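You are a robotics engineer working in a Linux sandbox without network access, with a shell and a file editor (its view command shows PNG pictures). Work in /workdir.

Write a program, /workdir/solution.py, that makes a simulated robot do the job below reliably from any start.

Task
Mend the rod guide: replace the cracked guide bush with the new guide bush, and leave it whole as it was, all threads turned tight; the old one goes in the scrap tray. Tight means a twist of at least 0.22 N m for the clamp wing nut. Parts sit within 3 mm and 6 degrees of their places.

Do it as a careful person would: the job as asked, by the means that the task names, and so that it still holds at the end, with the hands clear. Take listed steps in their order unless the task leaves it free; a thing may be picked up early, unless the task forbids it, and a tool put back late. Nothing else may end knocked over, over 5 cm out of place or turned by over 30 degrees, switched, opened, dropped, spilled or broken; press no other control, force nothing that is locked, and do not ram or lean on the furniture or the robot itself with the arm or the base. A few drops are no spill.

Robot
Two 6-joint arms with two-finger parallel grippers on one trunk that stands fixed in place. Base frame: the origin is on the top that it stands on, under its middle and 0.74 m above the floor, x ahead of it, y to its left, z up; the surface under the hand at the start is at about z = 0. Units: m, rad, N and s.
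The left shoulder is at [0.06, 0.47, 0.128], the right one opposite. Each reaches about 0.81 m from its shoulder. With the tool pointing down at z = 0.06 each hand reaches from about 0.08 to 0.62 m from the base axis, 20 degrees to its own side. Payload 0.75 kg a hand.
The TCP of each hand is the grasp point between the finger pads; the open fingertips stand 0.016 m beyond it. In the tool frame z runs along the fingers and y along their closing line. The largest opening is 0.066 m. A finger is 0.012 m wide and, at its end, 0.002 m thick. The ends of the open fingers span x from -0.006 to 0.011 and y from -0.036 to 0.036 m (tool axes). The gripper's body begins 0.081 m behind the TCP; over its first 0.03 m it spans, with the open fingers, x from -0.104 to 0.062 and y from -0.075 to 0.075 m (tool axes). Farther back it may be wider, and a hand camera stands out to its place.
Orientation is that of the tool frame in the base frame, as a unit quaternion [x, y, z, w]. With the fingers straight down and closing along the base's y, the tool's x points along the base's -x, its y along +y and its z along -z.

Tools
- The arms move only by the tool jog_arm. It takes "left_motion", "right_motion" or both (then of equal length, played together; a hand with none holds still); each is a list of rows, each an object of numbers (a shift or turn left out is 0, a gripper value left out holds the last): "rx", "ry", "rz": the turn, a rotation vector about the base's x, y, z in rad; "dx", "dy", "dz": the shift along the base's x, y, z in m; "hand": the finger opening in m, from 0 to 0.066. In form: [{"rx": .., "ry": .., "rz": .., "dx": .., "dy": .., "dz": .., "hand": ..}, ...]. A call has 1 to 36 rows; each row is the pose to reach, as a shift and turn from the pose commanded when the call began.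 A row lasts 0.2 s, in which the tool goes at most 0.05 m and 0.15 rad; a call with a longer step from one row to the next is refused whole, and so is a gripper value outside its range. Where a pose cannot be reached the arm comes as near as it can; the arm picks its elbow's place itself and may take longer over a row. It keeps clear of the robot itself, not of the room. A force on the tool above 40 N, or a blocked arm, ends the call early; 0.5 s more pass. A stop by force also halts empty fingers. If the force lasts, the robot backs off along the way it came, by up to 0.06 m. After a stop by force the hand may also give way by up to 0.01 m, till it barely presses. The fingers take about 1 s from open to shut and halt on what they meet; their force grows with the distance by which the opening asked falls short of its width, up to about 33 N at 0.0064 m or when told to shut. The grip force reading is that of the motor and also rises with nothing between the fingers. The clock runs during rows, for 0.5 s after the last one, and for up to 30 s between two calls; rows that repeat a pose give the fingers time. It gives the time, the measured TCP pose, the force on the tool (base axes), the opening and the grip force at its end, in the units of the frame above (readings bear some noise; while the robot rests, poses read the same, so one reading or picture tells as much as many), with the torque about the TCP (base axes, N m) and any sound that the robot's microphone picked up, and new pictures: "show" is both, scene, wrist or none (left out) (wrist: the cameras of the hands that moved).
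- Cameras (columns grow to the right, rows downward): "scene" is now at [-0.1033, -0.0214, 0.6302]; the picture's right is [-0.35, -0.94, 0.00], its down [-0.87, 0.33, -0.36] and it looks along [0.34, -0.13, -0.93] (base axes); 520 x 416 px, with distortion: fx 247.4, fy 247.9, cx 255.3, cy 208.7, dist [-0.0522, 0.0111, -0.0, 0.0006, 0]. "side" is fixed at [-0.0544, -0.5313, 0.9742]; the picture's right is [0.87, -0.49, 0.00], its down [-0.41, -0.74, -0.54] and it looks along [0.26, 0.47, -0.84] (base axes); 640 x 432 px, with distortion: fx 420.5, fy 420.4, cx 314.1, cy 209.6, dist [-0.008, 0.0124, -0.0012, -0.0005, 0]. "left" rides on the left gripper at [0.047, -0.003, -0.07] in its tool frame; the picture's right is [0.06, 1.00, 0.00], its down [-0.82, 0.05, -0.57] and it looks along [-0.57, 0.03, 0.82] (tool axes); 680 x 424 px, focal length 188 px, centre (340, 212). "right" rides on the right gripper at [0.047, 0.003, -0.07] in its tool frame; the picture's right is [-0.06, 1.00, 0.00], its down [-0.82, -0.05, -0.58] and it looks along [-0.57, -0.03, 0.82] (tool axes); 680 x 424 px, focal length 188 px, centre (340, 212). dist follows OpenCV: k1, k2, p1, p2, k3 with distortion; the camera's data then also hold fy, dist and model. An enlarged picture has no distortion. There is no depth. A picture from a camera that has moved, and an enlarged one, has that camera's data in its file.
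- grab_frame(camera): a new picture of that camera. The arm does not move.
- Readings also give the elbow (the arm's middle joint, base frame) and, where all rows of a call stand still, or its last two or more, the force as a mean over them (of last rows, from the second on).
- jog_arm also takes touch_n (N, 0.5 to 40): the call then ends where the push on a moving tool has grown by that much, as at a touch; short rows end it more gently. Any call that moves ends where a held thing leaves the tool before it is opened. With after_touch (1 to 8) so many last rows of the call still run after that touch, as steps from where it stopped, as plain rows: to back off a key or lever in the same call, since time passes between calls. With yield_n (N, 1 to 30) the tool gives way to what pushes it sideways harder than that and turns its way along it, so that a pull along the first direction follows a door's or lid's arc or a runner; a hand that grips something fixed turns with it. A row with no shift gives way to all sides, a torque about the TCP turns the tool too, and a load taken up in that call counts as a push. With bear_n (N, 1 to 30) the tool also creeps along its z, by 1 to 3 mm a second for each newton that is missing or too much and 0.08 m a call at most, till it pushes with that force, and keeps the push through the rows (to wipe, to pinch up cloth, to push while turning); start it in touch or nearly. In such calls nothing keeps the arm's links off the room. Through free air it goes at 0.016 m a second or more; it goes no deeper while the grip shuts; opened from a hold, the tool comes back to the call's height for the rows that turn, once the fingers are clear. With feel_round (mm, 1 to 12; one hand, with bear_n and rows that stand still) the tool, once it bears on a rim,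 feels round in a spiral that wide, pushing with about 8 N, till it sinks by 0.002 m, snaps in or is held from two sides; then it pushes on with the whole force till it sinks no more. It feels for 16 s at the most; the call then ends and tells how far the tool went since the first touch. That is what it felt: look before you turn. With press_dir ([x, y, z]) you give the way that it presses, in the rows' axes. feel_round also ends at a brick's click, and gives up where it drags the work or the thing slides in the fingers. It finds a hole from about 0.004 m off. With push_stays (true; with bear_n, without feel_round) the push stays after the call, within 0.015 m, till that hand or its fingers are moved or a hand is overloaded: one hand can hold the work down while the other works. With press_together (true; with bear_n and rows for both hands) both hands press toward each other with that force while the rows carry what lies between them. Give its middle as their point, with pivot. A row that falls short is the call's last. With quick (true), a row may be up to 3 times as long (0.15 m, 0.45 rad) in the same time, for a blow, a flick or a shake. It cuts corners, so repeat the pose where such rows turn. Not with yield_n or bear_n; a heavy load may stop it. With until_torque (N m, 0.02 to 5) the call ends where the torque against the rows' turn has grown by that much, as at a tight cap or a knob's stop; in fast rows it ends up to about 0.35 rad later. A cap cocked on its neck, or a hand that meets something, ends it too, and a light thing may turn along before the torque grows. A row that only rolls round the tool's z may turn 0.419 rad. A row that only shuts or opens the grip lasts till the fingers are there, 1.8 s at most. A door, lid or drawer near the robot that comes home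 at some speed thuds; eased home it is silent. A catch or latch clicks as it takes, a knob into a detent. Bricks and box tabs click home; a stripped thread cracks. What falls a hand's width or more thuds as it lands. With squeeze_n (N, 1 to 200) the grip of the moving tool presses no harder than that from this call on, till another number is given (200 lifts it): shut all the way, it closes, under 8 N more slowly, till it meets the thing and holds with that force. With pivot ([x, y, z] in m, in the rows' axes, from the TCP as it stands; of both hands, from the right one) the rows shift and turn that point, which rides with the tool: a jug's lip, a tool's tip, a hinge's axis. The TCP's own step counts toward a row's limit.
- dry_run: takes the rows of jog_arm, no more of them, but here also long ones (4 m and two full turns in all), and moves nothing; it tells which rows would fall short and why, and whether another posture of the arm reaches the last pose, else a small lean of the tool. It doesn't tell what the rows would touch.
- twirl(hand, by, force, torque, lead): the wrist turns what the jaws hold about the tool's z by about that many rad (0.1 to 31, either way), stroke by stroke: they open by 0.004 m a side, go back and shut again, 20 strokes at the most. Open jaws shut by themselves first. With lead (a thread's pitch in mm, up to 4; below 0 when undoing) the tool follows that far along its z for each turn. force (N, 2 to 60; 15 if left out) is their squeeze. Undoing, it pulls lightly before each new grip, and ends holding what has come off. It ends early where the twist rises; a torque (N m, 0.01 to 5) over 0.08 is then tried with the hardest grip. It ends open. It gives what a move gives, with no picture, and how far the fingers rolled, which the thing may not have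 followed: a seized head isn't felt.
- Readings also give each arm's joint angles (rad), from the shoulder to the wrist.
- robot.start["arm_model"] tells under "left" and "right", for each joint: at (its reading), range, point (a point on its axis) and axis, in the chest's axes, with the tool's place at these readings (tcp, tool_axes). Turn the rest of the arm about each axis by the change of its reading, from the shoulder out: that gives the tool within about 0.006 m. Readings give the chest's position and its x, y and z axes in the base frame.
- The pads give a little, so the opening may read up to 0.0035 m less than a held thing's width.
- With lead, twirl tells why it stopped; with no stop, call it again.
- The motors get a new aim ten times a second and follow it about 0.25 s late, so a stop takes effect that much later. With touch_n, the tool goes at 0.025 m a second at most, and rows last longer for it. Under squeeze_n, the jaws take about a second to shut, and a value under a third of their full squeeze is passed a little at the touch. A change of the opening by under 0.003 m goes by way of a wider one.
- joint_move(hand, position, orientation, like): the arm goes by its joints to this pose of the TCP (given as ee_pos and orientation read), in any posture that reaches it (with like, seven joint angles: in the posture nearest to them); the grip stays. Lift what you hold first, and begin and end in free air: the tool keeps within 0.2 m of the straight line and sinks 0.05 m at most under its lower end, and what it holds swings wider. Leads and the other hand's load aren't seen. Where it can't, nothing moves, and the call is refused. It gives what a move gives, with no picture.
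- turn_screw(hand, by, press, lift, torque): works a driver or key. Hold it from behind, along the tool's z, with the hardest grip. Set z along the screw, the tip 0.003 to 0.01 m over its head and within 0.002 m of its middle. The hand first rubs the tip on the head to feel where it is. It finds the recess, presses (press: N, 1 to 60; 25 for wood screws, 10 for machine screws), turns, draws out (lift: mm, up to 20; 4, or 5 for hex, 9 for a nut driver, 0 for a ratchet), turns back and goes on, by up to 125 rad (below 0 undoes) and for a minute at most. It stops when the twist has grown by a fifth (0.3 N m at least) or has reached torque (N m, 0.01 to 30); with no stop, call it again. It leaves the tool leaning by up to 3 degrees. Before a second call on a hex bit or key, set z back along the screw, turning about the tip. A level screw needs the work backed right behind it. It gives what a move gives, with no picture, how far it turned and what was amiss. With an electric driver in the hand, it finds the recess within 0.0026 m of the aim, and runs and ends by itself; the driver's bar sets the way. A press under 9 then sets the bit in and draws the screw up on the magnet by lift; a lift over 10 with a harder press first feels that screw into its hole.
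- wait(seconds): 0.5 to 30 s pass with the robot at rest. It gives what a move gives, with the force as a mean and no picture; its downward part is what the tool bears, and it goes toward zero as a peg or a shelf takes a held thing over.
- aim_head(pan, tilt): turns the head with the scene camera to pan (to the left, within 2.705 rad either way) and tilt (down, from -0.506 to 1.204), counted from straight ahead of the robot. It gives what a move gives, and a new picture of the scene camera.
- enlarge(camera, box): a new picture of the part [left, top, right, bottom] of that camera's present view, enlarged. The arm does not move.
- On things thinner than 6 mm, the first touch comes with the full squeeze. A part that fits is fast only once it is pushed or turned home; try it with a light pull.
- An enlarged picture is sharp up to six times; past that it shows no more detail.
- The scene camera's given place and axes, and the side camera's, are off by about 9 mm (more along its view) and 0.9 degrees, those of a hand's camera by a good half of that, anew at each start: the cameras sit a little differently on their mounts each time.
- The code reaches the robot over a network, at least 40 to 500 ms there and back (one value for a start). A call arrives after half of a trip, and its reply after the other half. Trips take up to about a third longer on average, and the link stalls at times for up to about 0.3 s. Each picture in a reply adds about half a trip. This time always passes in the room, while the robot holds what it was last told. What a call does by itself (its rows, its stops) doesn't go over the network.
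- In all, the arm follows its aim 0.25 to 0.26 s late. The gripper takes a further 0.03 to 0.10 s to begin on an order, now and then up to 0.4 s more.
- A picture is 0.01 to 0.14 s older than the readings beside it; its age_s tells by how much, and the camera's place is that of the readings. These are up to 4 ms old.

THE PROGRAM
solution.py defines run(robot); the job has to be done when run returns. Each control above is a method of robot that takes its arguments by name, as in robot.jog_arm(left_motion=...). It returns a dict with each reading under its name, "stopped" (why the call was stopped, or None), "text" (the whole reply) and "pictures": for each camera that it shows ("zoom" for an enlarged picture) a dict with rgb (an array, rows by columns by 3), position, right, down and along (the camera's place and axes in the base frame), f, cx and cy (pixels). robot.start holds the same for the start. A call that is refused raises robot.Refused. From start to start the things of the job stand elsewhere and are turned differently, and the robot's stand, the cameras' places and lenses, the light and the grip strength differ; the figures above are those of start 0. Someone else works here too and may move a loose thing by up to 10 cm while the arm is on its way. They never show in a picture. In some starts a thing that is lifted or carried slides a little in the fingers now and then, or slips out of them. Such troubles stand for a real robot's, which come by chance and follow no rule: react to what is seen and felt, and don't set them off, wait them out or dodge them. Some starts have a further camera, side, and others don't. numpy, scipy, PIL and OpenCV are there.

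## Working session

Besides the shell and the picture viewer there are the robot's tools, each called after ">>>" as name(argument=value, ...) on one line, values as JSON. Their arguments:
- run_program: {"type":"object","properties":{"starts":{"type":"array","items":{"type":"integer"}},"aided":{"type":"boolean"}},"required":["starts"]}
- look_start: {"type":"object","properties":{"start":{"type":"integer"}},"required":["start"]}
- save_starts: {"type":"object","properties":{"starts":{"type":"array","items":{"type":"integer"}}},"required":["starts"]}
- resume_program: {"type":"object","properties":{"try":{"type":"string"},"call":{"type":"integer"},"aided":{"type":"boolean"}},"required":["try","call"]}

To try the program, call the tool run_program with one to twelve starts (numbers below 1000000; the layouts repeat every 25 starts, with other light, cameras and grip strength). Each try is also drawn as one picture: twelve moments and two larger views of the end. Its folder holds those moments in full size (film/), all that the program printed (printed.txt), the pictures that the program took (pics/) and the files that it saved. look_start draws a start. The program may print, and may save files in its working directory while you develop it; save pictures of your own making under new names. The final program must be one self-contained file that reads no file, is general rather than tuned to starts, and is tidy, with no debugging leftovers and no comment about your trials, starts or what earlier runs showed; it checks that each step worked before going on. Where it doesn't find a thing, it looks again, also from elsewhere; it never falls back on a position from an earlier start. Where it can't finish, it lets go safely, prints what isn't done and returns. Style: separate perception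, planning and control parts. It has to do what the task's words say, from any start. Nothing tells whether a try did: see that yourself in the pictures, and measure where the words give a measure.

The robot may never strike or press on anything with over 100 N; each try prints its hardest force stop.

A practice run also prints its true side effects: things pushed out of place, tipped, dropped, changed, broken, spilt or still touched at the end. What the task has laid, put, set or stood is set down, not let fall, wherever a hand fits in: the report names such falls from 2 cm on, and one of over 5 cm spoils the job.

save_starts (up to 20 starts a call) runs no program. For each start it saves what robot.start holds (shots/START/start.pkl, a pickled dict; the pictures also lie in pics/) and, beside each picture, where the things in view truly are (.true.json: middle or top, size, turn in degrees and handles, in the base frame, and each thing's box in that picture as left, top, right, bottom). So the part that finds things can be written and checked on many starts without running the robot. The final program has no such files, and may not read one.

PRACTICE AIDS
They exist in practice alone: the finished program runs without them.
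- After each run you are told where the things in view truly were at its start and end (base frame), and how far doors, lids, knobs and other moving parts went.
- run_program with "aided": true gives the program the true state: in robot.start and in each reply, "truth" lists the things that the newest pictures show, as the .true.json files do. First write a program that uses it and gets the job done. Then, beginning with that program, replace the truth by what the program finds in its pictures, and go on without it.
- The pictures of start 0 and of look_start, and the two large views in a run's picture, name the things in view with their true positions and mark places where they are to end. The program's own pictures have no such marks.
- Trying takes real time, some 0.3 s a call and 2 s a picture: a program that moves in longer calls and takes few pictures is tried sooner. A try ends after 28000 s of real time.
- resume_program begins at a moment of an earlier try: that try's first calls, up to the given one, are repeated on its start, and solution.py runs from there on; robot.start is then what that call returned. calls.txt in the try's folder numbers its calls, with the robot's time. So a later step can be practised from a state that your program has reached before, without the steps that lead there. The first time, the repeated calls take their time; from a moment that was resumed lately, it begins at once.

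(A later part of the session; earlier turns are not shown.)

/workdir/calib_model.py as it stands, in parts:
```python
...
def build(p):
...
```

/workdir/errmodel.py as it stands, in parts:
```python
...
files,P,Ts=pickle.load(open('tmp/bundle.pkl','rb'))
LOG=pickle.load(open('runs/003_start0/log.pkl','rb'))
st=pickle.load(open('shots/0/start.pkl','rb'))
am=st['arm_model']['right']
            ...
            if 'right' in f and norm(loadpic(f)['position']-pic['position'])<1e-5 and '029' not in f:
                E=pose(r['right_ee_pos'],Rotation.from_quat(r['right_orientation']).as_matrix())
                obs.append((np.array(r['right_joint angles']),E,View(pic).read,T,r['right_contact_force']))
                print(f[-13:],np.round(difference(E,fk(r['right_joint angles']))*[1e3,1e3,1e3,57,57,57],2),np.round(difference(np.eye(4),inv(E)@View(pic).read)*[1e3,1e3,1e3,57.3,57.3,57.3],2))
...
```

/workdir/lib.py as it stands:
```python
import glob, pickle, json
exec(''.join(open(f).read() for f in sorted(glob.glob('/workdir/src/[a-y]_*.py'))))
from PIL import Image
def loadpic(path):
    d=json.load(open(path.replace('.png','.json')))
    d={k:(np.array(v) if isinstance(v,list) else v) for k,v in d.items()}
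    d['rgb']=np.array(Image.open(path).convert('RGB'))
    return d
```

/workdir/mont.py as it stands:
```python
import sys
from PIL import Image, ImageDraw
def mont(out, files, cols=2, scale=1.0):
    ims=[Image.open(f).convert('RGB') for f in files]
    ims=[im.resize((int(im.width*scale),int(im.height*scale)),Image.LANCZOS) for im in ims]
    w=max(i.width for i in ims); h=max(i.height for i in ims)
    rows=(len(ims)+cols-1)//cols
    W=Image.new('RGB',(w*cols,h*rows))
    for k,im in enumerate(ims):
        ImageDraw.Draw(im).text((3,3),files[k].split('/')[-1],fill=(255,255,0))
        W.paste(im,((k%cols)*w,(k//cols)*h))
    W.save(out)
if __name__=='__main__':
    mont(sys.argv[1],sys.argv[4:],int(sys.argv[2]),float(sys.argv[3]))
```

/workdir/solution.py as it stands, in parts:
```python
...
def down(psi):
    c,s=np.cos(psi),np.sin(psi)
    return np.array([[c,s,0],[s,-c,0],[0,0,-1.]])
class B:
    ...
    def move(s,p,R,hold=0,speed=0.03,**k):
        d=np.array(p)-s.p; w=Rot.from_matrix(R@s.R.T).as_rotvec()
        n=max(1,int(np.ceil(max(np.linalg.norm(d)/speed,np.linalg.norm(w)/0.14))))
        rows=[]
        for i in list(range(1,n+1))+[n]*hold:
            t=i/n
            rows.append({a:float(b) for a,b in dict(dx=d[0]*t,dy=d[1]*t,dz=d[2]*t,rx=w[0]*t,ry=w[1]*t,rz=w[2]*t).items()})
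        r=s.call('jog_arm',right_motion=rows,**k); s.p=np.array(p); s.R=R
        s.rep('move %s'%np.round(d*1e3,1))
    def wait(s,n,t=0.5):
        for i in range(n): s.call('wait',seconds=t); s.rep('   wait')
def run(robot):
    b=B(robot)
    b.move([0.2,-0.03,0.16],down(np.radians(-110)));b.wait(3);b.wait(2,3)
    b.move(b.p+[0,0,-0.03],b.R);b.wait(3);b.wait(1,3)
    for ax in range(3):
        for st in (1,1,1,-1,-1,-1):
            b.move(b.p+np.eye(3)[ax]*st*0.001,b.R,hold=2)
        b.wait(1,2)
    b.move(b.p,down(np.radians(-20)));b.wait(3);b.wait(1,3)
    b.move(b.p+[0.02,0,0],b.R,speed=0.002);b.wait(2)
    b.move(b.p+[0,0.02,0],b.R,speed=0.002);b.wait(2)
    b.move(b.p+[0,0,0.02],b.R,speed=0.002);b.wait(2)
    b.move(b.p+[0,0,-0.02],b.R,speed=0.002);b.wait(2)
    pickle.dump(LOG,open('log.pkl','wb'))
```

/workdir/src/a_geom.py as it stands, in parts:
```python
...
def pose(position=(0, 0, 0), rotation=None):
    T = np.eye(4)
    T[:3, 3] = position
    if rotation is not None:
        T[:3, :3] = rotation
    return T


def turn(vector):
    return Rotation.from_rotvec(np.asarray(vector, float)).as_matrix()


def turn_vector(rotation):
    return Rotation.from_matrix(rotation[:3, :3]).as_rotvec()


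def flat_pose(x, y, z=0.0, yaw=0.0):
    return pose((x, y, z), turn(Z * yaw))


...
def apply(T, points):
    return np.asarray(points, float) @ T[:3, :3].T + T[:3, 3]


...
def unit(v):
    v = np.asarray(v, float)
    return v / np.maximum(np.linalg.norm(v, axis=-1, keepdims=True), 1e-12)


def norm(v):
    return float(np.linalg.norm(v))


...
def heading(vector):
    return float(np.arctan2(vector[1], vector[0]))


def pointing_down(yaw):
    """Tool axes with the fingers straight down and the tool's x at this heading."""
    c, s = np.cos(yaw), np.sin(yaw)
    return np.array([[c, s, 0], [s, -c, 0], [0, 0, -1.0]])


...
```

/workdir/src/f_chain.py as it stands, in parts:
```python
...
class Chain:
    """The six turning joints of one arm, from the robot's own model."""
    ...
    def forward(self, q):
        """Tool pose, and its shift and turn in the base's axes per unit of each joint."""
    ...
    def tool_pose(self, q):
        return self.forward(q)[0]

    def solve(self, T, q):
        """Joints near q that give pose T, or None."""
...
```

```bash
cd /workdir; cat > ana.py <<'EOF'
from lib import *
import sys
LOG=pickle.load(open(sys.argv[1]+'/log.pkl','rb'))
st=pickle.load(open('shots/0/start.pkl','rb'))
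ch=Chain(st,'right')
def E(r): return pose(r['right_ee_pos'],Rotation.from_quat(r['right_orientation']).as_matrix())
C=E(st); q=np.array(st['right_joint angles'])[ch.used]; qp=q
np.set_printoptions(linewidth=200,suppress=True)
rows=[]
for name,k,r in LOG:
    if name=='jog_arm':
        w=k['right_motion'][-1]
        C=pose(C[:3,3]+[w['dx'],w['dy'],w['dz']],turn([w['rx'],w['ry'],w['rz']])@C[:3,:3])
    if 'right_ee_pos' not in r: continue
    qr=np.array(r['right_joint angles'])[ch.used]
    q=ch.solve(E(r),qr); qc=ch.solve(C,q)
    tau=-ch.forward(q)[1].T@np.r_[r['right_contact_force'],r['right_torque']]
    rows.append(np.r_[qc-q,tau,q-qp,name=='jog_arm']); qp=q
A=np.array(rows)
im=np.full((900,1300,3),255,np.uint8)
for j in range(6):
    y0=75+150*j; cv2.line(im,(0,y0),(1300,y0),(200,200,200))
    s=[(j,1500,(255,0,0)),(6+j,65/np.abs(A[:,6+j]).max(),(0,0,255))]
    for c,sc,col in s:
        pts=np.c_[20+np.arange(len(A))*1260/len(A),y0-A[:,c]*sc].astype(np.int32)
        cv2.polylines(im,[pts],False,col,1,cv2.LINE_AA)
        for i,p in enumerate(pts): cv2.circle(im,tuple(map(int,p)),3 if A[i,-1] else 1,col,-1)
    for i in range(len(A)):
        if abs(A[i,12+j])>0.005: cv2.putText(im,'%+d'%(A[i,12+j]*1e3),(int(10+i*1260/len(A)),y0+60),0,0.35,(0,120,0))
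    cv2.putText(im,'max tau %.2f'%np.abs(A[:,6+j]).max(),(1150,y0-55),0,0.45,(0,0,255))
Image.fromarray(im).save('tmp/a.png')
EOF
python3 ana.py runs/004_start0
```

```text
(no output)
```

View /workdir/tmp/a.png

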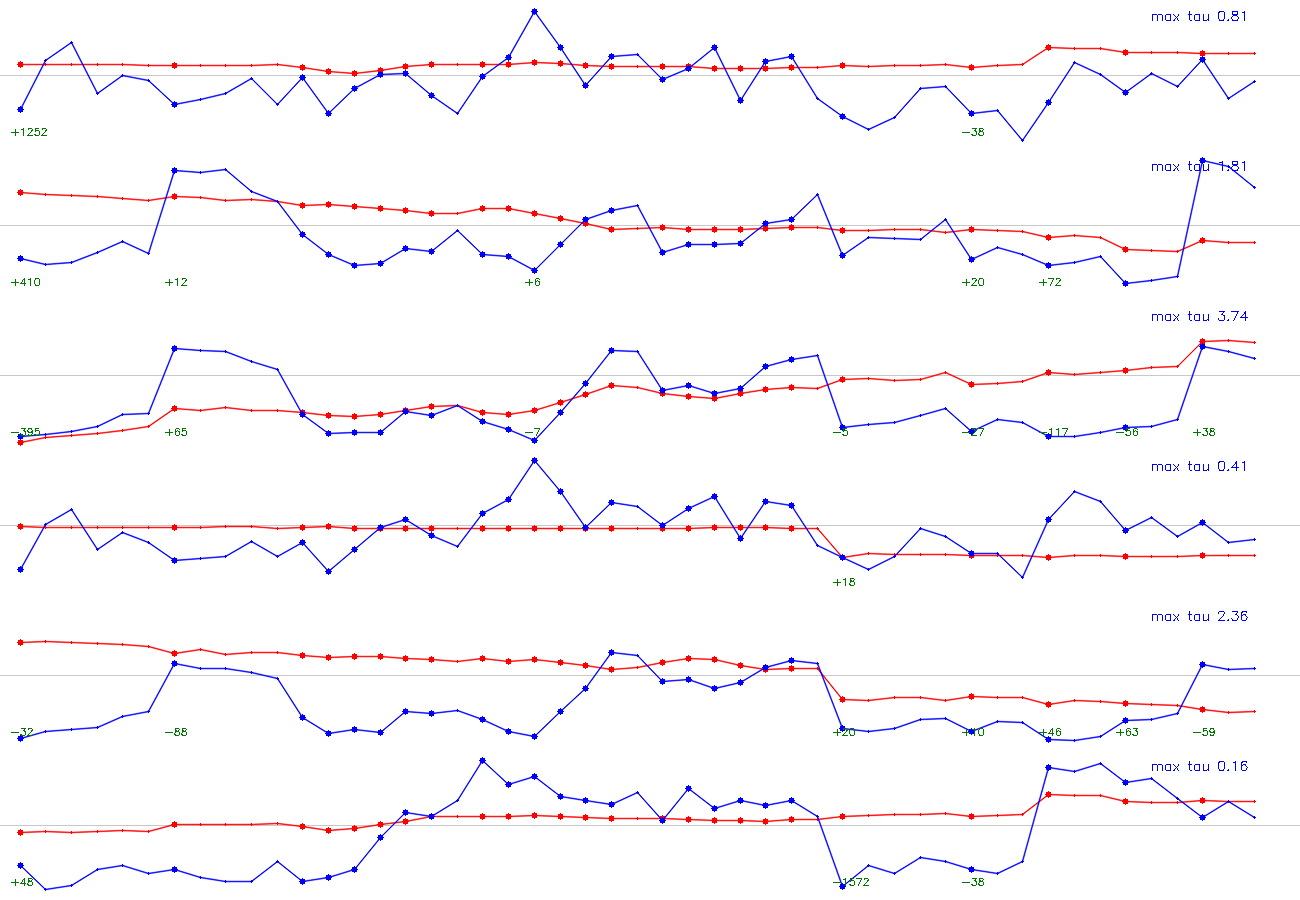

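```bash
cd /workdir; python3 - <<'EOF'
s=open('solution.py').read()
s=s[:s.index('def run(')]+'''
def run(robot):
    import builtins
    b=B(robot); b.rep=lambda t:None
    b.move([0.2,-0.03,0.14],down(np.radians(-110)));b.wait(1)
    rad=np.array([0.14,0.44,0]);rad/=np.linalg.norm(rad); tan=np.array([-rad[1],rad[0],0])
    for ax in (rad,tan,np.array([0,0,1.])):
        for st in [1]*4+[-1]*8+[1]*8+[-1]*4:
            b.move(b.p+ax*st*0.002,b.R,hold=0)
    for ax in (rad,tan):
        for st in [1]*3+[-1]*6+[1]*6+[-1]*3:
            b.move(b.p,Rot.from_rotvec(ax*st*0.012).as_matrix()@b.R,hold=0)
    for i in range(3): b.move(b.p,b.R,hold=15)
    pickle.dump(LOG,open('log.pkl','wb'))
'''
open('solution.py','w').write(s)
EOF
cat > ana2.py <<'EOF'
from lib import *
import sys
LOG=pickle.load(open(sys.argv[1]+'/log.pkl','rb'))
st=pickle.load(open('shots/0/start.pkl','rb'))
ch=Chain(st,'right')
def E(r): return pose(r['right_ee_pos'],Rotation.from_quat(r['right_orientation']).as_matrix())
C=E(st); np.set_printoptions(linewidth=200,suppress=True)
rad=unit([0.14,0.44,0]); Bm=np.array([rad,[-rad[1],rad[0],0],Z]); C0=None; rows=[]
for name,k,r in LOG:
    if name=='jog_arm':
        w=k['right_motion'][-1]
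        C=pose(C[:3,3]+[w['dx'],w['dy'],w['dz']],turn([w['rx'],w['ry'],w['rz']])@C[:3,:3])
    if C0 is None: C0=C
    f=lambda T: np.r_[Bm@(T[:3,3]-C0[:3,3])*1e3,Bm@turn_vector(T[:3,:3]@C0[:3,:3].T)*200]
    rows.append(np.r_[f(C),f(E(r)),Bm@r['right_contact_force'],Bm@r['right_torque']*20])
A=np.array(rows)
im=np.full((1080,1300,3),255,np.uint8)
for j in range(6):
    y0=90+180*j; cv2.line(im,(0,y0),(1300,y0),(200,200,200))
    for g in (-10,-5,5,10): cv2.line(im,(0,y0+g*7),(1300,y0+g*7),(235,235,235))
    for c,sc,col in [(j,7,(0,0,0)),(6+j,7,(255,0,0)),(12+j,4,(120,160,255))]:
        pts=np.c_[20+np.arange(len(A))*1260/len(A),y0-A[:,c]*sc].astype(np.int32)
        cv2.polylines(im,[pts],False,col,1,cv2.LINE_AA)
        for i,p in enumerate(pts): cv2.circle(im,tuple(map(int,p)),2,col,-1)
    cv2.putText(im,['rad','tan','z','r rad','r tan','r z'][j],(5,y0-70),0,0.5,(0,0,0))
Image.fromarray(im).save('tmp/a.png')
EOF
```

```text
(no output)
```

>>> run_program(starts=[0])

```text
start 0: the program ran to its end; ended at 107 s after 113 calls; force stops 0; side effects: none; picture: runs/005_start0/film.png
truly, at the start (base frame, m): rod guide middle [0.198, -0.034, 0.038], turned -55.0 degrees; new guide bush middle [0.216, 0.152, 0.027], turned 9.0 degrees; shift rod middle [0.208, -0.048, 0.042], turned -55.0 degrees; bush clamp middle [0.176, -0.001, 0.051], turned -55.0 degrees; clamp wing nut middle [0.141, -0.026, 0.071], turned -55.0 degrees; clamp wing nut middle [0.21, 0.023, 0.071], turned -55.0 degrees; cracked guide bush middle [0.176, -0.001, 0.042], turned -55.0 degrees; scrap tray top [0.11, -0.29, 0.004], turned -127.0 degrees; blue work t-shirt middle [0.404, 0.557, 0.048], its own corners (two of the hem, then the upper outer ends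) [[0.42, 0.581, 0.071], [0.314, 0.531, 0.005], [0.39, 0.574, 0.005], [0.468, 0.439, 0.005]], the middle of its top edge [0.419, 0.511, 0.01], 13% lying open; wash basket middle [0.398, 0.55, 0.02], turned -90.0 degrees; folded work t-shirt middle [0.387, -0.594, 0.029], turned -89.0 degrees; folded work t-shirt middle [0.404, -0.589, 0.009], turned -91.0 degrees; rod guide leaflet middle [0.492, -0.126, 0.133], turned -77.0 degrees; scrap tray middle [0.11, -0.29, 0.015], turned -127.0 degrees; first cream parts board middle [0.131, 0.247, 0.013], turned -91.0 degrees
truly, at the end (base frame, m): rod guide middle [0.198, -0.034, 0.038], turned -55.0 degrees; new guide bush middle [0.216, 0.152, 0.027], turned 9.0 degrees; shift rod middle [0.208, -0.048, 0.042], turned -55.0 degrees; bush clamp middle [0.176, -0.001, 0.051], turned -55.0 degrees; clamp wing nut middle [0.141, -0.026, 0.071], turned -55.0 degrees; clamp wing nut middle [0.21, 0.023, 0.071], turned -55.0 degrees; cracked guide bush middle [0.176, -0.001, 0.042], turned -55.0 degrees; scrap tray top [0.11, -0.29, 0.004], turned -127.0 degrees; blue work t-shirt middle [0.404, 0.557, 0.048], its own corners (two of the hem, then the upper outer ends) [[0.42, 0.581, 0.071], [0.314, 0.531, 0.005], [0.39, 0.574, 0.005], [0.468, 0.439, 0.005]], the middle of its top edge [0.419, 0.511, 0.01], 13% lying open; wash basket middle [0.398, 0.55, 0.02], turned -90.0 degrees; first cream parts board middle [0.131, 0.247, 0.013], turned -91.0 degrees; scrap tray middle [0.11, -0.29, 0.015], turned -127.0 degrees; rod guide leaflet middle [0.492, -0.126, 0.133], turned -77.0 degrees
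```

```bash
cd /workdir; d=$(ls -d runs/* | tail -1); python3 ana2.py $d
```

```text
(no output)
```

View /workdir/tmp/a.png

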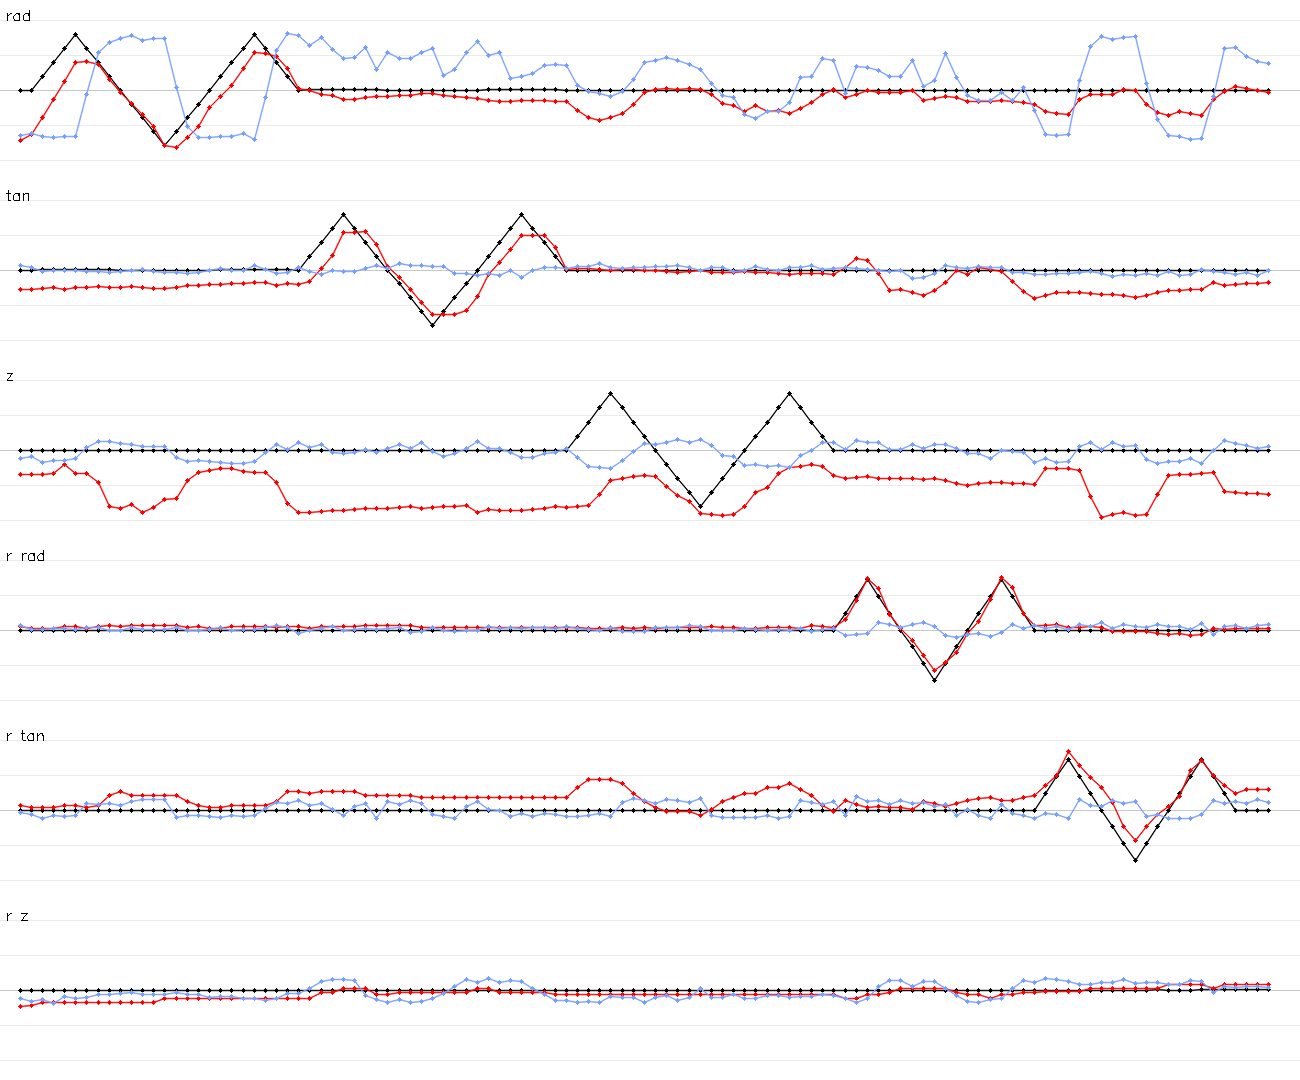

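```bash
cd /workdir; cat > ana3.py <<'EOF'
from lib import *
import sys
LOG=pickle.load(open(sys.argv[1]+'/log.pkl','rb'))
st=pickle.load(open('shots/0/start.pkl','rb'))
ch=Chain(st,'right')
def E(r): return pose(r['right_ee_pos'],Rotation.from_quat(r['right_orientation']).as_matrix())
C=E(st); np.set_printoptions(linewidth=200,suppress=True)
rows=[]
for name,k,r in LOG:
    if name=='jog_arm':
        w=k['right_motion'][-1]
        C=pose(C[:3,3]+[w['dx'],w['dy'],w['dz']],turn([w['rx'],w['ry'],w['rz']])@C[:3,:3])
    qr=np.array(r['right_joint angles'])[ch.used]
    q=ch.solve(E(r),qr); qc=ch.solve(C,q)
    rows.append(np.r_[qc,q,qr])
A=np.array(rows); A=(A-np.tile(A[0,:6],3))*1e3
im=np.full((1080,1300,3),255,np.uint8)
for j in range(6):
    y0=90+180*j; cv2.line(im,(0,y0),(1300,y0),(200,200,200))
    sc=[3,1.5,1,2,1,2][j]
    for g in (-20,-10,10,20): cv2.line(im,(0,int(y0+g*sc)),(1300,int(y0+g*sc)),(235,235,235))
    for y,col in [(A[:,j],(0,0,0)),(A[:,6+j],(255,0,0)),(A[:,j]-A[:,6+j],(120,160,255))]:
        pts=np.c_[20+np.arange(len(A))*1260/len(A),y0-y*sc].astype(np.int32)
        cv2.polylines(im,[pts],False,col,1,cv2.LINE_AA)
        for i,p in enumerate(pts): cv2.circle(im,tuple(map(int,p)),2,col,-1)
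Image.fromarray(im).save('tmp/a.png')
EOF
python3 ana3.py runs/005_start0
```

```text
(no output)
```

View /workdir/tmp/a.png

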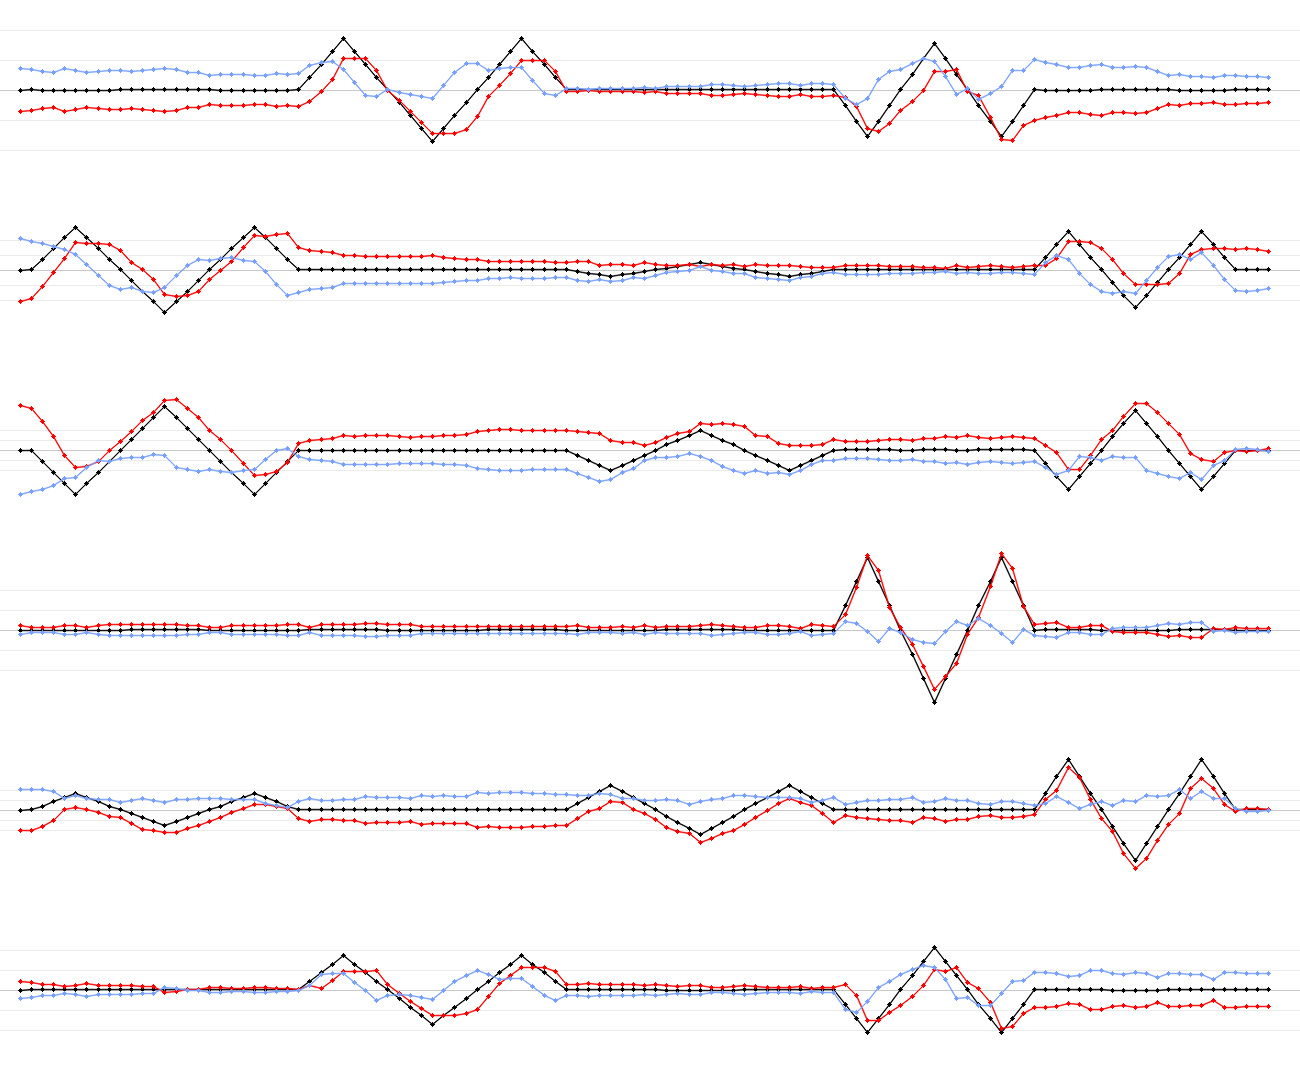

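```bash
cd /workdir
cat > build.py <<'EOF'
import glob,sys
parts=sorted(glob.glob('/workdir/src/[a-y]_*.py'))
text=''.join(open(f).read() for f in parts)
if len(sys.argv)>1:
    import os
    if os.path.exists('/workdir/src/z_main.py'): text+=open('/workdir/src/z_main.py').read()
    text+=open('/workdir/dev_common.py').read()+open(sys.argv[1]).read()
else: text+=open('/workdir/src/z_main.py').read()
open('/workdir/solution.py','w').write(text.rstrip()+'\n')
compile(text,'solution.py','exec')
EOF
cat > dev_common.py <<'EOF'

import pickle, time
np.set_printoptions(linewidth=200, suppress=True)
class Rec:
    def __init__(s, robot):
        s._r=robot; s.start=robot.start; s.Refused=robot.Refused; s.log=[('start',{},robot.start)]
    def __getattr__(s, name):
        f=getattr(s._r,name)
        def call(**k):
            r=f(**k); s.log.append((name,k,r)); return r
        return call
    def save(s):
        import zlib
        pickle.dump(s.log,open('log.pkl','wb'))
def mmdeg(d): return np.round(np.r_[np.asarray(d)[:3]*1e3,np.asarray(d)[3:]/DEG],2)
def truth(r,name): return [t for t in r['truth'] if t['name']==name]
EOF
cat > src/h_arm.py <<'EOF'

# ----------------------------------------------------------------------------
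# Control: the link to the robot, and moving a soft arm exactly
# ----------------------------------------------------------------------------

class Trouble(Exception):
    """A step could not be done."""


class Link:
    """Calls the robot and keeps its latest readings."""

    def __init__(self, robot):
        self.robot, self.readings = robot, dict(robot.start)

    def call(self, name, **arguments):
        reply = getattr(self.robot, name)(**arguments)
        self.readings.update(reply)
        return reply


class Arm:
    """One arm in terms of its motors' readings.

    Friction makes each joint trail its aim by some play, and the hand's weight makes the wrist sag;
    both are added to the rows, so that the joints come to rest where they are wanted.
    """

    PLAY = np.array([4.5, 10.0, 7.5, 2.5, 3.0, 6.0]) * 1e-3
    MOST_ROWS = 36

    def __init__(self, link, side):
        self.link, self.side = link, side
        self.chain = Chain(link.robot.start, side)
        self.slack = np.zeros(6)

    def reading(self, name):
        return self.link.readings[f"{self.side}_{name}"]

    @property
    def read_pose(self):
        return pose(self.reading("ee_pos"), Rotation.from_quat(self.reading("orientation")).as_matrix())

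    @property
    def joints(self):
        coarse = np.array(self.reading("joint angles"))[self.chain.used]
        fine = self.chain.solve(self.read_pose, coarse)
        return coarse if fine is None or np.abs(fine - coarse).max() > 0.02 else fine

    def sag(self, q):
        return np.zeros(6)

    def follow(self, path, hand=None, hold=1, **options):
        """Plays a list of joint positions, one a row. Returns the last reply."""
        for first in range(0, len(path), self.MOST_ROWS - hold):
            part = path[first:first + self.MOST_ROWS - hold]
            reply = self._play(part, hand, hold, options)
            if reply["stopped"]:
                break
        return reply

    def _play(self, path, hand, hold, options):
        before = self.joints
        origin = self.chain.tool_pose(before + self.sag(before) + self.slack)
        rows, slack, turned_at = [], self.slack, before
        for q in path:
            moving = np.abs(q - turned_at) > 4e-4
            slack = np.where(moving, np.sign(q - turned_at) * self.PLAY, slack)
            turned_at = np.where(moving, q, turned_at)
            aim = self.chain.tool_pose(q + self.sag(q) + slack)
            step = np.r_[aim[:3, 3] - origin[:3, 3], turn_vector(aim[:3, :3] @ origin[:3, :3].T)]
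            rows.append(dict(zip(("dx", "dy", "dz", "rx", "ry", "rz"), map(float, step))))
            if hand is not None:
                rows[-1]["hand"] = float(hand)
        reply = self.link.call("jog_arm", **{f"{self.side}_motion": rows + rows[-1:] * hold}, **options)
        after = self.joints
        moved = np.abs(after - before) > 3e-3
        expected = np.clip(slack + path[-1] - after, -self.PLAY, self.PLAY)
        self.slack = np.where(moved & (np.abs(path[-1] - before) > 3e-3), slack, expected)
        return reply

    def line(self, goal, speed=0.03, spin=0.11):
        """Joint positions along the straight way to a pose of the readings."""
        q = self.joints
        start = self.chain.tool_pose(q)
        shift, twist = goal[:3, 3] - start[:3, 3], turn_vector(goal[:3, :3] @ start[:3, :3].T)
        count = max(1, int(np.ceil(max(norm(shift) / speed, norm(twist) / spin))))
        path = []
        for t in np.arange(1, count + 1) / count:
            q = self.chain.solve(pose(start[:3, 3] + t * shift, turn(t * twist) @ start[:3, :3]), q)
            if q is None:
                raise Trouble("out of reach")
            path.append(q)
        return path

EOF
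cat > dev1.py <<'EOF'
def run(robot):
    robot=Rec(robot); link=Link(robot)
    g=truth(robot.start,'rod guide')[0]; G=flat_pose(*g['centre'][:2],0,g['yaw']*DEG)
    R,L=Arm(link,'right'),Arm(link,'left')
    try:
        for a,sg in ((L,1),(R,-1)):
            a.follow(a.line(pose((0.22,0.25*sg,0.22),pointing_down(np.pi-sg*0.7))))
            for w in (0.066,0.04,0.015):
                a.follow([a.joints],hand=w,hold=5,show='wrist')
                link.call('enlarge',camera=a.side,box=[227,140,453,281])
            a.follow([a.joints],hand=0.066,hold=3)
        c=apply(G,(-0.01,0,0.135)); az=heading(c-R.chain.shoulder)+np.pi
        R.follow(R.line(pose(c,pointing_down(az))))
        rng=np.random.default_rng(0)
        for psi in (0,45,90,135,90,0,-45,-90,-135,-45):
            goal=pose(c+rng.normal(0,0.004,3),pointing_down(az+psi*DEG))
            out=[]
            for i in range(4):
                r=R.follow(R.line(goal),**({'show':'wrist'} if i==3 and psi%90==45 else {}))
                e=np.r_[R.read_pose[:3,3]-goal[:3,3],turn_vector(R.read_pose@inv(goal))]
                out.append(str(np.round(mmdeg(e),1)))
            print(psi,*out)
    finally:
        robot.save(); print('.'*1500)
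EOF
python3 build.py dev1.py
```

```text
(no output)
```

>>> run_program(starts=[3,4,5,10], aided=true)

```text
start 3: the program ran to its end; ended at 81 s after 57 calls; force stops 0; side effects: none; picture: runs/006_start3/film.png
truly, at the start (base frame, m): rod guide middle [0.235, -0.029, 0.038], turned -104.0 degrees; new guide bush middle [0.224, 0.143, 0.027], turned 4.0 degrees; shift rod middle [0.231, -0.045, 0.042], turned -104.0 degrees; bush clamp middle [0.244, 0.01, 0.051], turned -104.0 degrees; clamp wing nut middle [0.204, 0.02, 0.071], turned -104.0 degrees; clamp wing nut middle [0.285, 0.0, 0.071], turned -104.0 degrees; cracked guide bush middle [0.244, 0.01, 0.042], turned -104.0 degrees; scrap tray top [0.06, -0.289, 0.004], turned -108.0 degrees; folded work t-shirt middle [0.387, -0.594, 0.029], turned -89.0 degrees; folded work t-shirt middle [0.404, -0.589, 0.009], turned -91.0 degrees; rod guide leaflet middle [0.502, -0.104, 0.133], turned -93.0 degrees; first cream parts board middle [0.226, 0.238, 0.013], turned -81.0 degrees; scrap tray middle [0.06, -0.289, 0.015], turned -108.0 degrees
truly, at the end (base frame, m): rod guide middle [0.235, -0.029, 0.038], turned -104.0 degrees; new guide bush middle [0.224, 0.143, 0.027], turned 4.0 degrees; shift rod middle [0.231, -0.045, 0.042], turned -104.0 degrees; bush clamp middle [0.244, 0.01, 0.051], turned -104.0 degrees; clamp wing nut middle [0.204, 0.02, 0.071], turned -104.0 degrees; clamp wing nut middle [0.285, 0.0, 0.071], turned -104.0 degrees; cracked guide bush middle [0.244, 0.01, 0.042], turned -104.0 degrees; scrap tray top [0.06, -0.289, 0.004], turned -108.0 degrees; first cream parts board middle [0.226, 0.238, 0.013], turned -81.0 degrees; rod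 guide leaflet middle [0.502, -0.104, 0.133], turned -93.0 degrees; scrap tray middle [0.06, -0.289, 0.015], turned -108.0 degrees; blue work t-shirt middle [0.404, 0.557, 0.048], its own corners (two of the hem, then the upper outer ends) [[0.42, 0.581, 0.071], [0.314, 0.531, 0.005], [0.39, 0.574, 0.005], [0.468, 0.439, 0.005]], the middle of its top edge [0.419, 0.511, 0.01], 13% lying open; wash basket middle [0.398, 0.55, 0.02], turned -90.0 degrees
2  0.2  0. ] [-0.  -0.8 -1.  -0.3  0.1  0. ] [-1.4  0.6 -1.1  0.1  0.3  0. ]
135 [ 0.5  1.4 -1.2 -0.2  1.1  0. ] [-0.1  0.3  0.6  0.3  0.3  0. ] [-1.1 -1.2 -0.5 -0.3 -0.2  0.1] [-1.   0.1 -0.1  0.1  0.   0.2]
90 [-0.7 -0.1  0.8 -0.6 -0.9  0.2] [ 1.  -0.4  0.2 -0.3 -0.3  0. ] [0.4 0.4 0.2 0.  0.  0. ] [-0.  -0.1 -0.6  0.   0.   0. ]
0 [-0.2  0.2  0.8 -2.2 -0.8  0.1] [  0.5   0.5 -11.9  -1.1   0.2  -0.5] [ 0.2 -0.   0.8 -0.1 -0.1  0.3] [ 0.6  1.   1.   0.3  0.2 -0.1]
-45 [ 1.4 -2.1  1.  -0.8 -0.9 -0.2] [-0.8  1.3  0.5  0.2 -0.2  0. ] [-1.9 -0.4 -0.7 -0.2  0.1  0.1] [-0.7  0.2 -0.3 -0.   0.1  0. ]
-90 [ 1.8  1.4 -3.  -0.7 -0.8  0.2] [ 0.2 -1.3  0.8 -0.2 -0.1 -0.2] [ 0.5 -0.4  0.7 -0.  -0.2 -0.2] [ 0.1 -0.   0.7  0.1 -0.   0.3]
-135 [ 0.3  0.1  1.4 -0.7 -0.9 -0.1] [ 2.2  2.3  0.5  0.2 -0.3 -0.4] [-0.6  0.5  0.4  0.2  0.   0.2] [ 0.8 -0.5  1.7 -0.2 -0.1  0.1]
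-45 [-2.8 -1.5 -0.6 -0.9  2.6  0.2] [ 2.4  2.1  0.4  0.1 -0.3 -0.1] [-0.4  0.4  0.  -0.1 -0.   0.1] [-0.6  0.   0.3  0.3  0.2 -0.1]
............................................................................................................................................................................................................................................................................................................................................................................................................................................................................................................................................................................................................................................................................................................................................................................................................................................................................................................................................................................................................................................................................................................................................................................................................................................................................................................................................................................................................................................................................................................................................................

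start 4: the program ran to its end; ended at 79 s after 57 calls; force stops 0; side effects: none; picture: runs/006_start4/film.png
truly, at the start (base frame, m): rod guide middle [0.196, -0.039, 0.038], turned -63.0 degrees; new guide bush middle [0.121, 0.196, 0.027], turned -158.0 degrees; shift rod middle [0.204, -0.054, 0.042], turned -63.0 degrees; bush clamp middle [0.178, -0.003, 0.051], turned -63.0 degrees; clamp wing nut middle [0.141, -0.023, 0.071], turned -63.0 degrees; clamp wing nut middle [0.215, 0.016, 0.071], turned -63.0 degrees; cracked guide bush middle [0.178, -0.003, 0.042], turned -63.0 degrees; scrap tray top [0.185, -0.285, 0.004], turned -121.0 degrees; blue work t-shirt middle [0.404, 0.557, 0.048], its own corners (two of the hem, then the upper outer ends) [[0.42, 0.581, 0.071], [0.314, 0.531, 0.005], [0.39, 0.574, 0.005], [0.468, 0.439, 0.005]], the middle of its top edge [0.419, 0.511, 0.01], 13% lying open; wash basket middle [0.398, 0.55, 0.02], turned -90.0 degrees; scrap tray middle [0.185, -0.285, 0.015], turned -121.0 degrees; folded work t-shirt middle [0.387, -0.594, 0.029], turned -89.0 degrees; folded work t-shirt middle [0.404, -0.589, 0.009], turned -91.0 degrees; rod guide leaflet middle [0.48, -0.008, 0.133], turned -104.0 degrees
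truly, at the end (base frame, m): rod guide middle [0.196, -0.039, 0.038], turned -63.0 degrees; new guide bush middle [0.121, 0.196, 0.027], turned -158.0 degrees; shift rod middle [0.204, -0.054, 0.042], turned -63.0 degrees; bush clamp middle [0.178, -0.003, 0.051], turned -63.0 degrees; clamp wing nut middle [0.141, -0.023, 0.071], turned -63.0 degrees; clamp wing nut middle [0.215, 0.016, 0.071], turned -63.0 degrees; cracked guide bush middle [0.178, -0.003, 0.042], turned -63.0 degrees; scrap tray top [0.185, -0.285, 0.004], turned -121.0 degrees; first cream parts board middle [0.089, 0.234, 0.013], turned -94.0 degrees; scrap tray middle [0.185, -0.285, 0.015], turned -121.0 degrees; rod guide leaflet middle [0.48, -0.008, 0.133], turned -104.0 degrees; blue work t-shirt middle [0.404, 0.557, 0.048], its own corners (two of the hem, then the upper outer ends) [[0.42, 0.581, 0.071], [0.314, 0.531, 0.005], [0.39, 0.574, 0.005], [0.468, 0.439, 0.005]], the middle of its top edge [0.419, 0.511, 0.01], 13% lying open; wash basket middle [0.398, 0.55, 0.02], turned -90.0 degrees
3 -0.  -0.2] [-0.9 -0.3  0.  -0.2  0.  -0.2] [-0.5  0.1 -1.  -0.1  0.1  0.1]
135 [ 1.4 -1.  -2.6 -0.6  1.  -0.1] [-0.1  1.1  0.  -0.1  0.2 -0.1] [-0.2 -0.4  1.1  0.2 -0.2  0.2] [-1.  -0.   1.3  0.2 -0.   0.2]
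90 [ 0.5 -1.9 -3.4 -1.3 -1.  -0.3] [-0.9  0.9 -1.  -0.2  0.2  0.2] [ 0.9  1.4  2.7  0.5 -0.3  0.1] [ 0.2 -0.6  1.6  0.1 -0.1 -0.2]
0 [ 0.9  0.1 -0.1 -1.9 -1.1 -0.2] [-0.3 -0.1 -1.2  0.1  0.1  0.1] [ 0.3  0.3  0.9 -0.2  0.   0.1] [ 0.4  0.7 -0.9  0.   0.  -0.4]
-45 [ 0.3 -1.9 -0.8 -0.9 -0.7 -0.2] [-1.3  0.9 -0.8 -0.1 -0.1  0.2] [ 0.3 -1.5 -0.7 -0.4  0.2 -0.1] [-0.3  0.4  0.2  0.2  0.1 -0.2]
-90 [ 0.8  0.   1.2 -0.9 -1.3 -0. ] [-0.2  0.  -0.2  0.   0.1 -0. ] [ 1.2 -0.4 -0.  -0.2 -0.3  0.3] [ 1.3  0.  -0.1  0.1 -0.2 -0.3]
-135 [-0.7  1.   1.4 -0.2 -0.7  0. ] [-0.4  0.8 -0.  -0.  -0.3  0.2] [-0.2  0.7 -0.  -0.  -0.3  0.2] [ 0.5 -0.7  0.5  0.1  0.2  0.2]
-45 [ 1.3 -5.4  0.9 -1.9  1.8  0. ] [ 0.9  3.9  0.3  0.8  0.1 -0.1] [ 0.  -0.7 -0.7  0.1  0.1 -0.2] [-0.2 -0.5  1.3 -0.2 -0.4  0.1]
............................................................................................................................................................................................................................................................................................................................................................................................................................................................................................................................................................................................................................................................................................................................................................................................................................................................................................................................................................................................................................................................................................................................................................................................................................................................................................................................................................................................................................................................................................................................................................

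start 5: the program ran to its end; ended at 108 s after 57 calls; force stops 0; side effects: none; picture: runs/006_start5/film.png
truly, at the start (base frame, m): rod guide middle [0.301, -0.084, 0.038], turned -88.0 degrees; new guide bush middle [0.23, 0.082, 0.017], turned 34.0 degrees; shift rod middle [0.302, -0.101, 0.042], turned -88.0 degrees; bush clamp middle [0.3, -0.044, 0.051], turned -88.0 degrees; clamp wing nut middle [0.258, -0.046, 0.071], turned -88.0 degrees; clamp wing nut middle [0.342, -0.043, 0.071], turned -88.0 degrees; cracked guide bush middle [0.3, -0.044, 0.042], turned -88.0 degrees; scrap tray top [0.121, -0.147, 0.004], turned -117.0 degrees; rod guide leaflet middle [0.494, -0.028, 0.133], turned -89.0 degrees; folded work t-shirt middle [0.387, -0.544, 0.029], turned -89.0 degrees; folded work t-shirt middle [0.404, -0.539, 0.009], turned -91.0 degrees; scrap tray middle [0.121, -0.147, 0.015], turned -117.0 degrees; first cream parts board middle [0.095, 0.284, 0.013], turned -92.0 degrees
truly, at the end (base frame, m): rod guide middle [0.301, -0.084, 0.038], turned -88.0 degrees; new guide bush middle [0.23, 0.082, 0.017], turned 34.0 degrees; shift rod middle [0.302, -0.101, 0.042], turned -88.0 degrees; bush clamp middle [0.3, -0.044, 0.051], turned -88.0 degrees; clamp wing nut middle [0.258, -0.046, 0.071], turned -88.0 degrees; clamp wing nut middle [0.342, -0.043, 0.071], turned -88.0 degrees; cracked guide bush middle [0.3, -0.044, 0.042], turned -88.0 degrees; scrap tray top [0.121, -0.147, 0.004], turned -117.0 degrees; rod guide leaflet middle [0.494, -0.028, 0.133], turned -89.0 degrees; scrap tray middle [0.121, -0.147, 0.015], turned -117.0 degrees; first cream parts board middle [0.095, 0.284, 0.013], turned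 -92.0 degrees; blue work t-shirt middle [0.404, 0.607, 0.048], its own corners (two of the hem, then the upper outer ends) [[0.42, 0.631, 0.071], [0.314, 0.581, 0.005], [0.39, 0.624, 0.005], [0.468, 0.49, 0.005]], the middle of its top edge [0.419, 0.562, 0.01], 13% lying open; wash basket middle [0.398, 0.6, 0.02], turned -90.0 degrees
.4 -0.1  0.1 -0.5] [-1.1 -1.4 -0.1 -0.5  0.4 -0.2] [ 0.3  0.8 -1.   0.1 -0.1  0.4]
135 [0.8 0.7 0.1 0.3 1.2 0.1] [-1.2  0.5  0.4  0.2  0.4  0.1] [-0.8 -1.   0.1 -0.2  0.1 -0.1] [ 0.2  0.9  0.   0.2 -0.2 -0.1]
90 [-0.  -0.4  0.2 -0.8 -0.6  0.1] [-1.   0.2 -0.1 -0.4  0.2  0.1] [ 0.   0.9 -1.3  0.1 -0.   0.1] [ 0.8 -1.5 -0.5 -0.5 -0.1 -0.4]
0 [ 0.3  0.3  1.5 -2.3 -0.5 -0.2] [ 0.8 -1.  -1.2  0.1 -0.4 -0.2] [-0.6  0.4  1.4 -0.2  0.   0.2] [-0.2  1.2  0.2  0.1 -0.1 -0.2]
-45 [ 0.6 -2.1 -0.5 -1.1 -0.5 -0.3] [-0.2  1.8 -2.2  0.  -0.3 -0.2] [-1.6  0.   0.1 -0.2  0.2  0.3] [ 1.   1.2  0.6  0.4 -0.1 -0.2]
-90 [-0.  -2.3 -0.3 -1.6 -0.6  0.3] [ 1.1  0.1  0.7  0.2 -0.1 -0.3] [-0.  -1.4 -0.7 -0.3 -0.2  0.2] [-1.  -0.2  1.1 -0.2  0.1 -0.2]
-135 [-0.5 -2.3 -3.8 -1.3 -0.3 -0.1] [ 0.8  1.9  1.7  0.  -0.3  0.1] [-0.1  0.1  0.5  0.2  0.1  0.2] [ 0.5 -1.8  0.5 -0.3 -0.  -0.3]
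-45 [-2.6 -2.3 -1.7 -1.2  2.3  0.3] [ 2.3  1.9  1.2  0.4 -0.1 -0.2] [ 0.4  0.1  0.1  0.1  0.  -0.2] [-0.4 -0.3  0.2 -0.1 -0.   0.3]
............................................................................................................................................................................................................................................................................................................................................................................................................................................................................................................................................................................................................................................................................................................................................................................................................................................................................................................................................................................................................................................................................................................................................................................................................................................................................................................................................................................................................................................................................................................................................................

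start 10: the program ran to its end; ended at 81 s after 57 calls; force stops 0; side effects: none; picture: runs/006_start10/film.png
truly, at the start (base frame, m): rod guide middle [0.219, -0.048, 0.038], turned -85.0 degrees; new guide bush middle [-0.018, 0.125, 0.017], turned -95.0 degrees; shift rod middle [0.22, -0.064, 0.042], turned -85.0 degrees; bush clamp middle [0.215, -0.008, 0.051], turned -85.0 degrees; clamp wing nut middle [0.173, -0.012, 0.071], turned -85.0 degrees; clamp wing nut middle [0.257, -0.004, 0.071], turned -85.0 degrees; cracked guide bush middle [0.215, -0.008, 0.042], turned -85.0 degrees; scrap tray top [0.173, -0.323, 0.004], turned -98.0 degrees; blue work t-shirt middle [0.404, 0.557, 0.048], its own corners (two of the hem, then the upper outer ends) [[0.42, 0.581, 0.071], [0.314, 0.531, 0.005], [0.39, 0.574, 0.005], [0.468, 0.439, 0.005]], the middle of its top edge [0.419, 0.511, 0.01], 13% lying open; wash basket middle [0.398, 0.55, 0.02], turned -90.0 degrees; folded work t-shirt middle [0.387, -0.594, 0.029], turned -89.0 degrees; folded work t-shirt middle [0.404, -0.589, 0.009], turned -91.0 degrees; scrap tray middle [0.173, -0.323, 0.015], turned -98.0 degrees; first cream parts board middle [0.209, 0.223, 0.013], turned -104.0 degrees; rod guide leaflet middle [0.524, -0.077, 0.133], turned -95.0 degrees
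truly, at the end (base frame, m): rod guide middle [0.219, -0.048, 0.038], turned -85.0 degrees; new guide bush middle [-0.018, 0.125, 0.017], turned -95.0 degrees; shift rod middle [0.22, -0.064, 0.042], turned -85.0 degrees; bush clamp middle [0.215, -0.008, 0.051], turned -85.0 degrees; clamp wing nut middle [0.173, -0.012, 0.071], turned -85.0 degrees; clamp wing nut middle [0.257, -0.004, 0.071], turned -85.0 degrees; cracked guide bush middle [0.215, -0.008, 0.042], turned -85.0 degrees; scrap tray top [0.173, -0.323, 0.004], turned -98.0 degrees; first cream parts board middle [0.209, 0.223, 0.013], turned -104.0 degrees; scrap tray middle [0.173, -0.323, 0.015], turned -98.0 degrees; rod guide leaflet middle [0.524, -0.077, 0.133], turned -95.0 degrees; blue work t-shirt middle [0.404, 0.557, 0.048], its own corners (two of the hem, then the upper outer ends) [[0.42, 0.581, 0.071], [0.314, 0.531, 0.005], [0.39, 0.574, 0.005], [0.468, 0.439, 0.005]], the middle of its top edge [0.419, 0.511, 0.01], 13% lying open; wash basket middle [0.398, 0.55, 0.02], turned -90.0 degrees
 -0.3] [-0.8  0.2  0.2 -0.1  0.   0.1] [-0.4 -0.2  0.1 -0.  -0.2  0.3]
135 [ 0.9 -1.7  0.1  0.   0.9 -0.3] [ 0.  -0.3  1.2 -0.   0.2  0.2] [ 0.7  0.9  0.8  0.  -0.2  0.1] [ 0.1  0.4  0.1 -0.1 -0.1 -0.2]
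90 [-1.7 -0.2 -0.8 -0.5 -0.8 -0. ] [-0.   0.7  0.1  0.1 -0.  -0. ] [-0.5 -0.7 -0.4 -0.2  0.2 -0. ] [ 1.1  0.7  1.6  0.1 -0.2  0.1]
0 [ 0.   0.6  0.3 -2.2 -0.8  0.2] [ -0.1   0.7 -10.2  -0.9   0.1  -0.2] [-0.5 -1.  -0.7 -0.5  0.3  0.4] [ 1.2  1.   1.5  0.4 -0.2 -0.2]
-45 [ 1.2 -2.2  0.6 -1.1 -0.7 -0. ] [-0.3  1.7 -1.3  0.1 -0.3 -0.2] [-1.3 -0.6 -0.6 -0.2  0.3  0.4] [ 1.4  0.7  0.6  0.3 -0.3 -0.4]
-90 [-0.9 -2.  -0.4 -1.2 -0.5 -0.2] [-0.2  0.7  0.3  0.1 -0.2  0.3] [-0.3 -1.   0.9 -0.1  0.1 -0.2] [ 0.7  0.4  1.2  0.3 -0.3 -0. ]
-135 [ 0.5 -0.7  0.4 -0.5 -0.6 -0.2] [-0.5 -0.2  0.6 -0.4  0.1  0.4] [ 0.7  1.1 -1.2  0.2 -0.3 -0.5] [-0.5 -0.7  0.3 -0.4  0.2  0. ]
-45 [-1.6 -1.1  2.3 -0.9  2.5  0.3] [ 2.7  3.1 -0.5  0.3  0.3 -0.3] [ 1.6  0.3  0.3  0.1  0.1 -0.2] [-1.4 -1.  -0.2 -0.1  0.1 -0. ]
............................................................................................................................................................................................................................................................................................................................................................................................................................................................................................................................................................................................................................................................................................................................................................................................................................................................................................................................................................................................................................................................................................................................................................................................................................................................................................................................................................................................................................................................................................................................................................
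```

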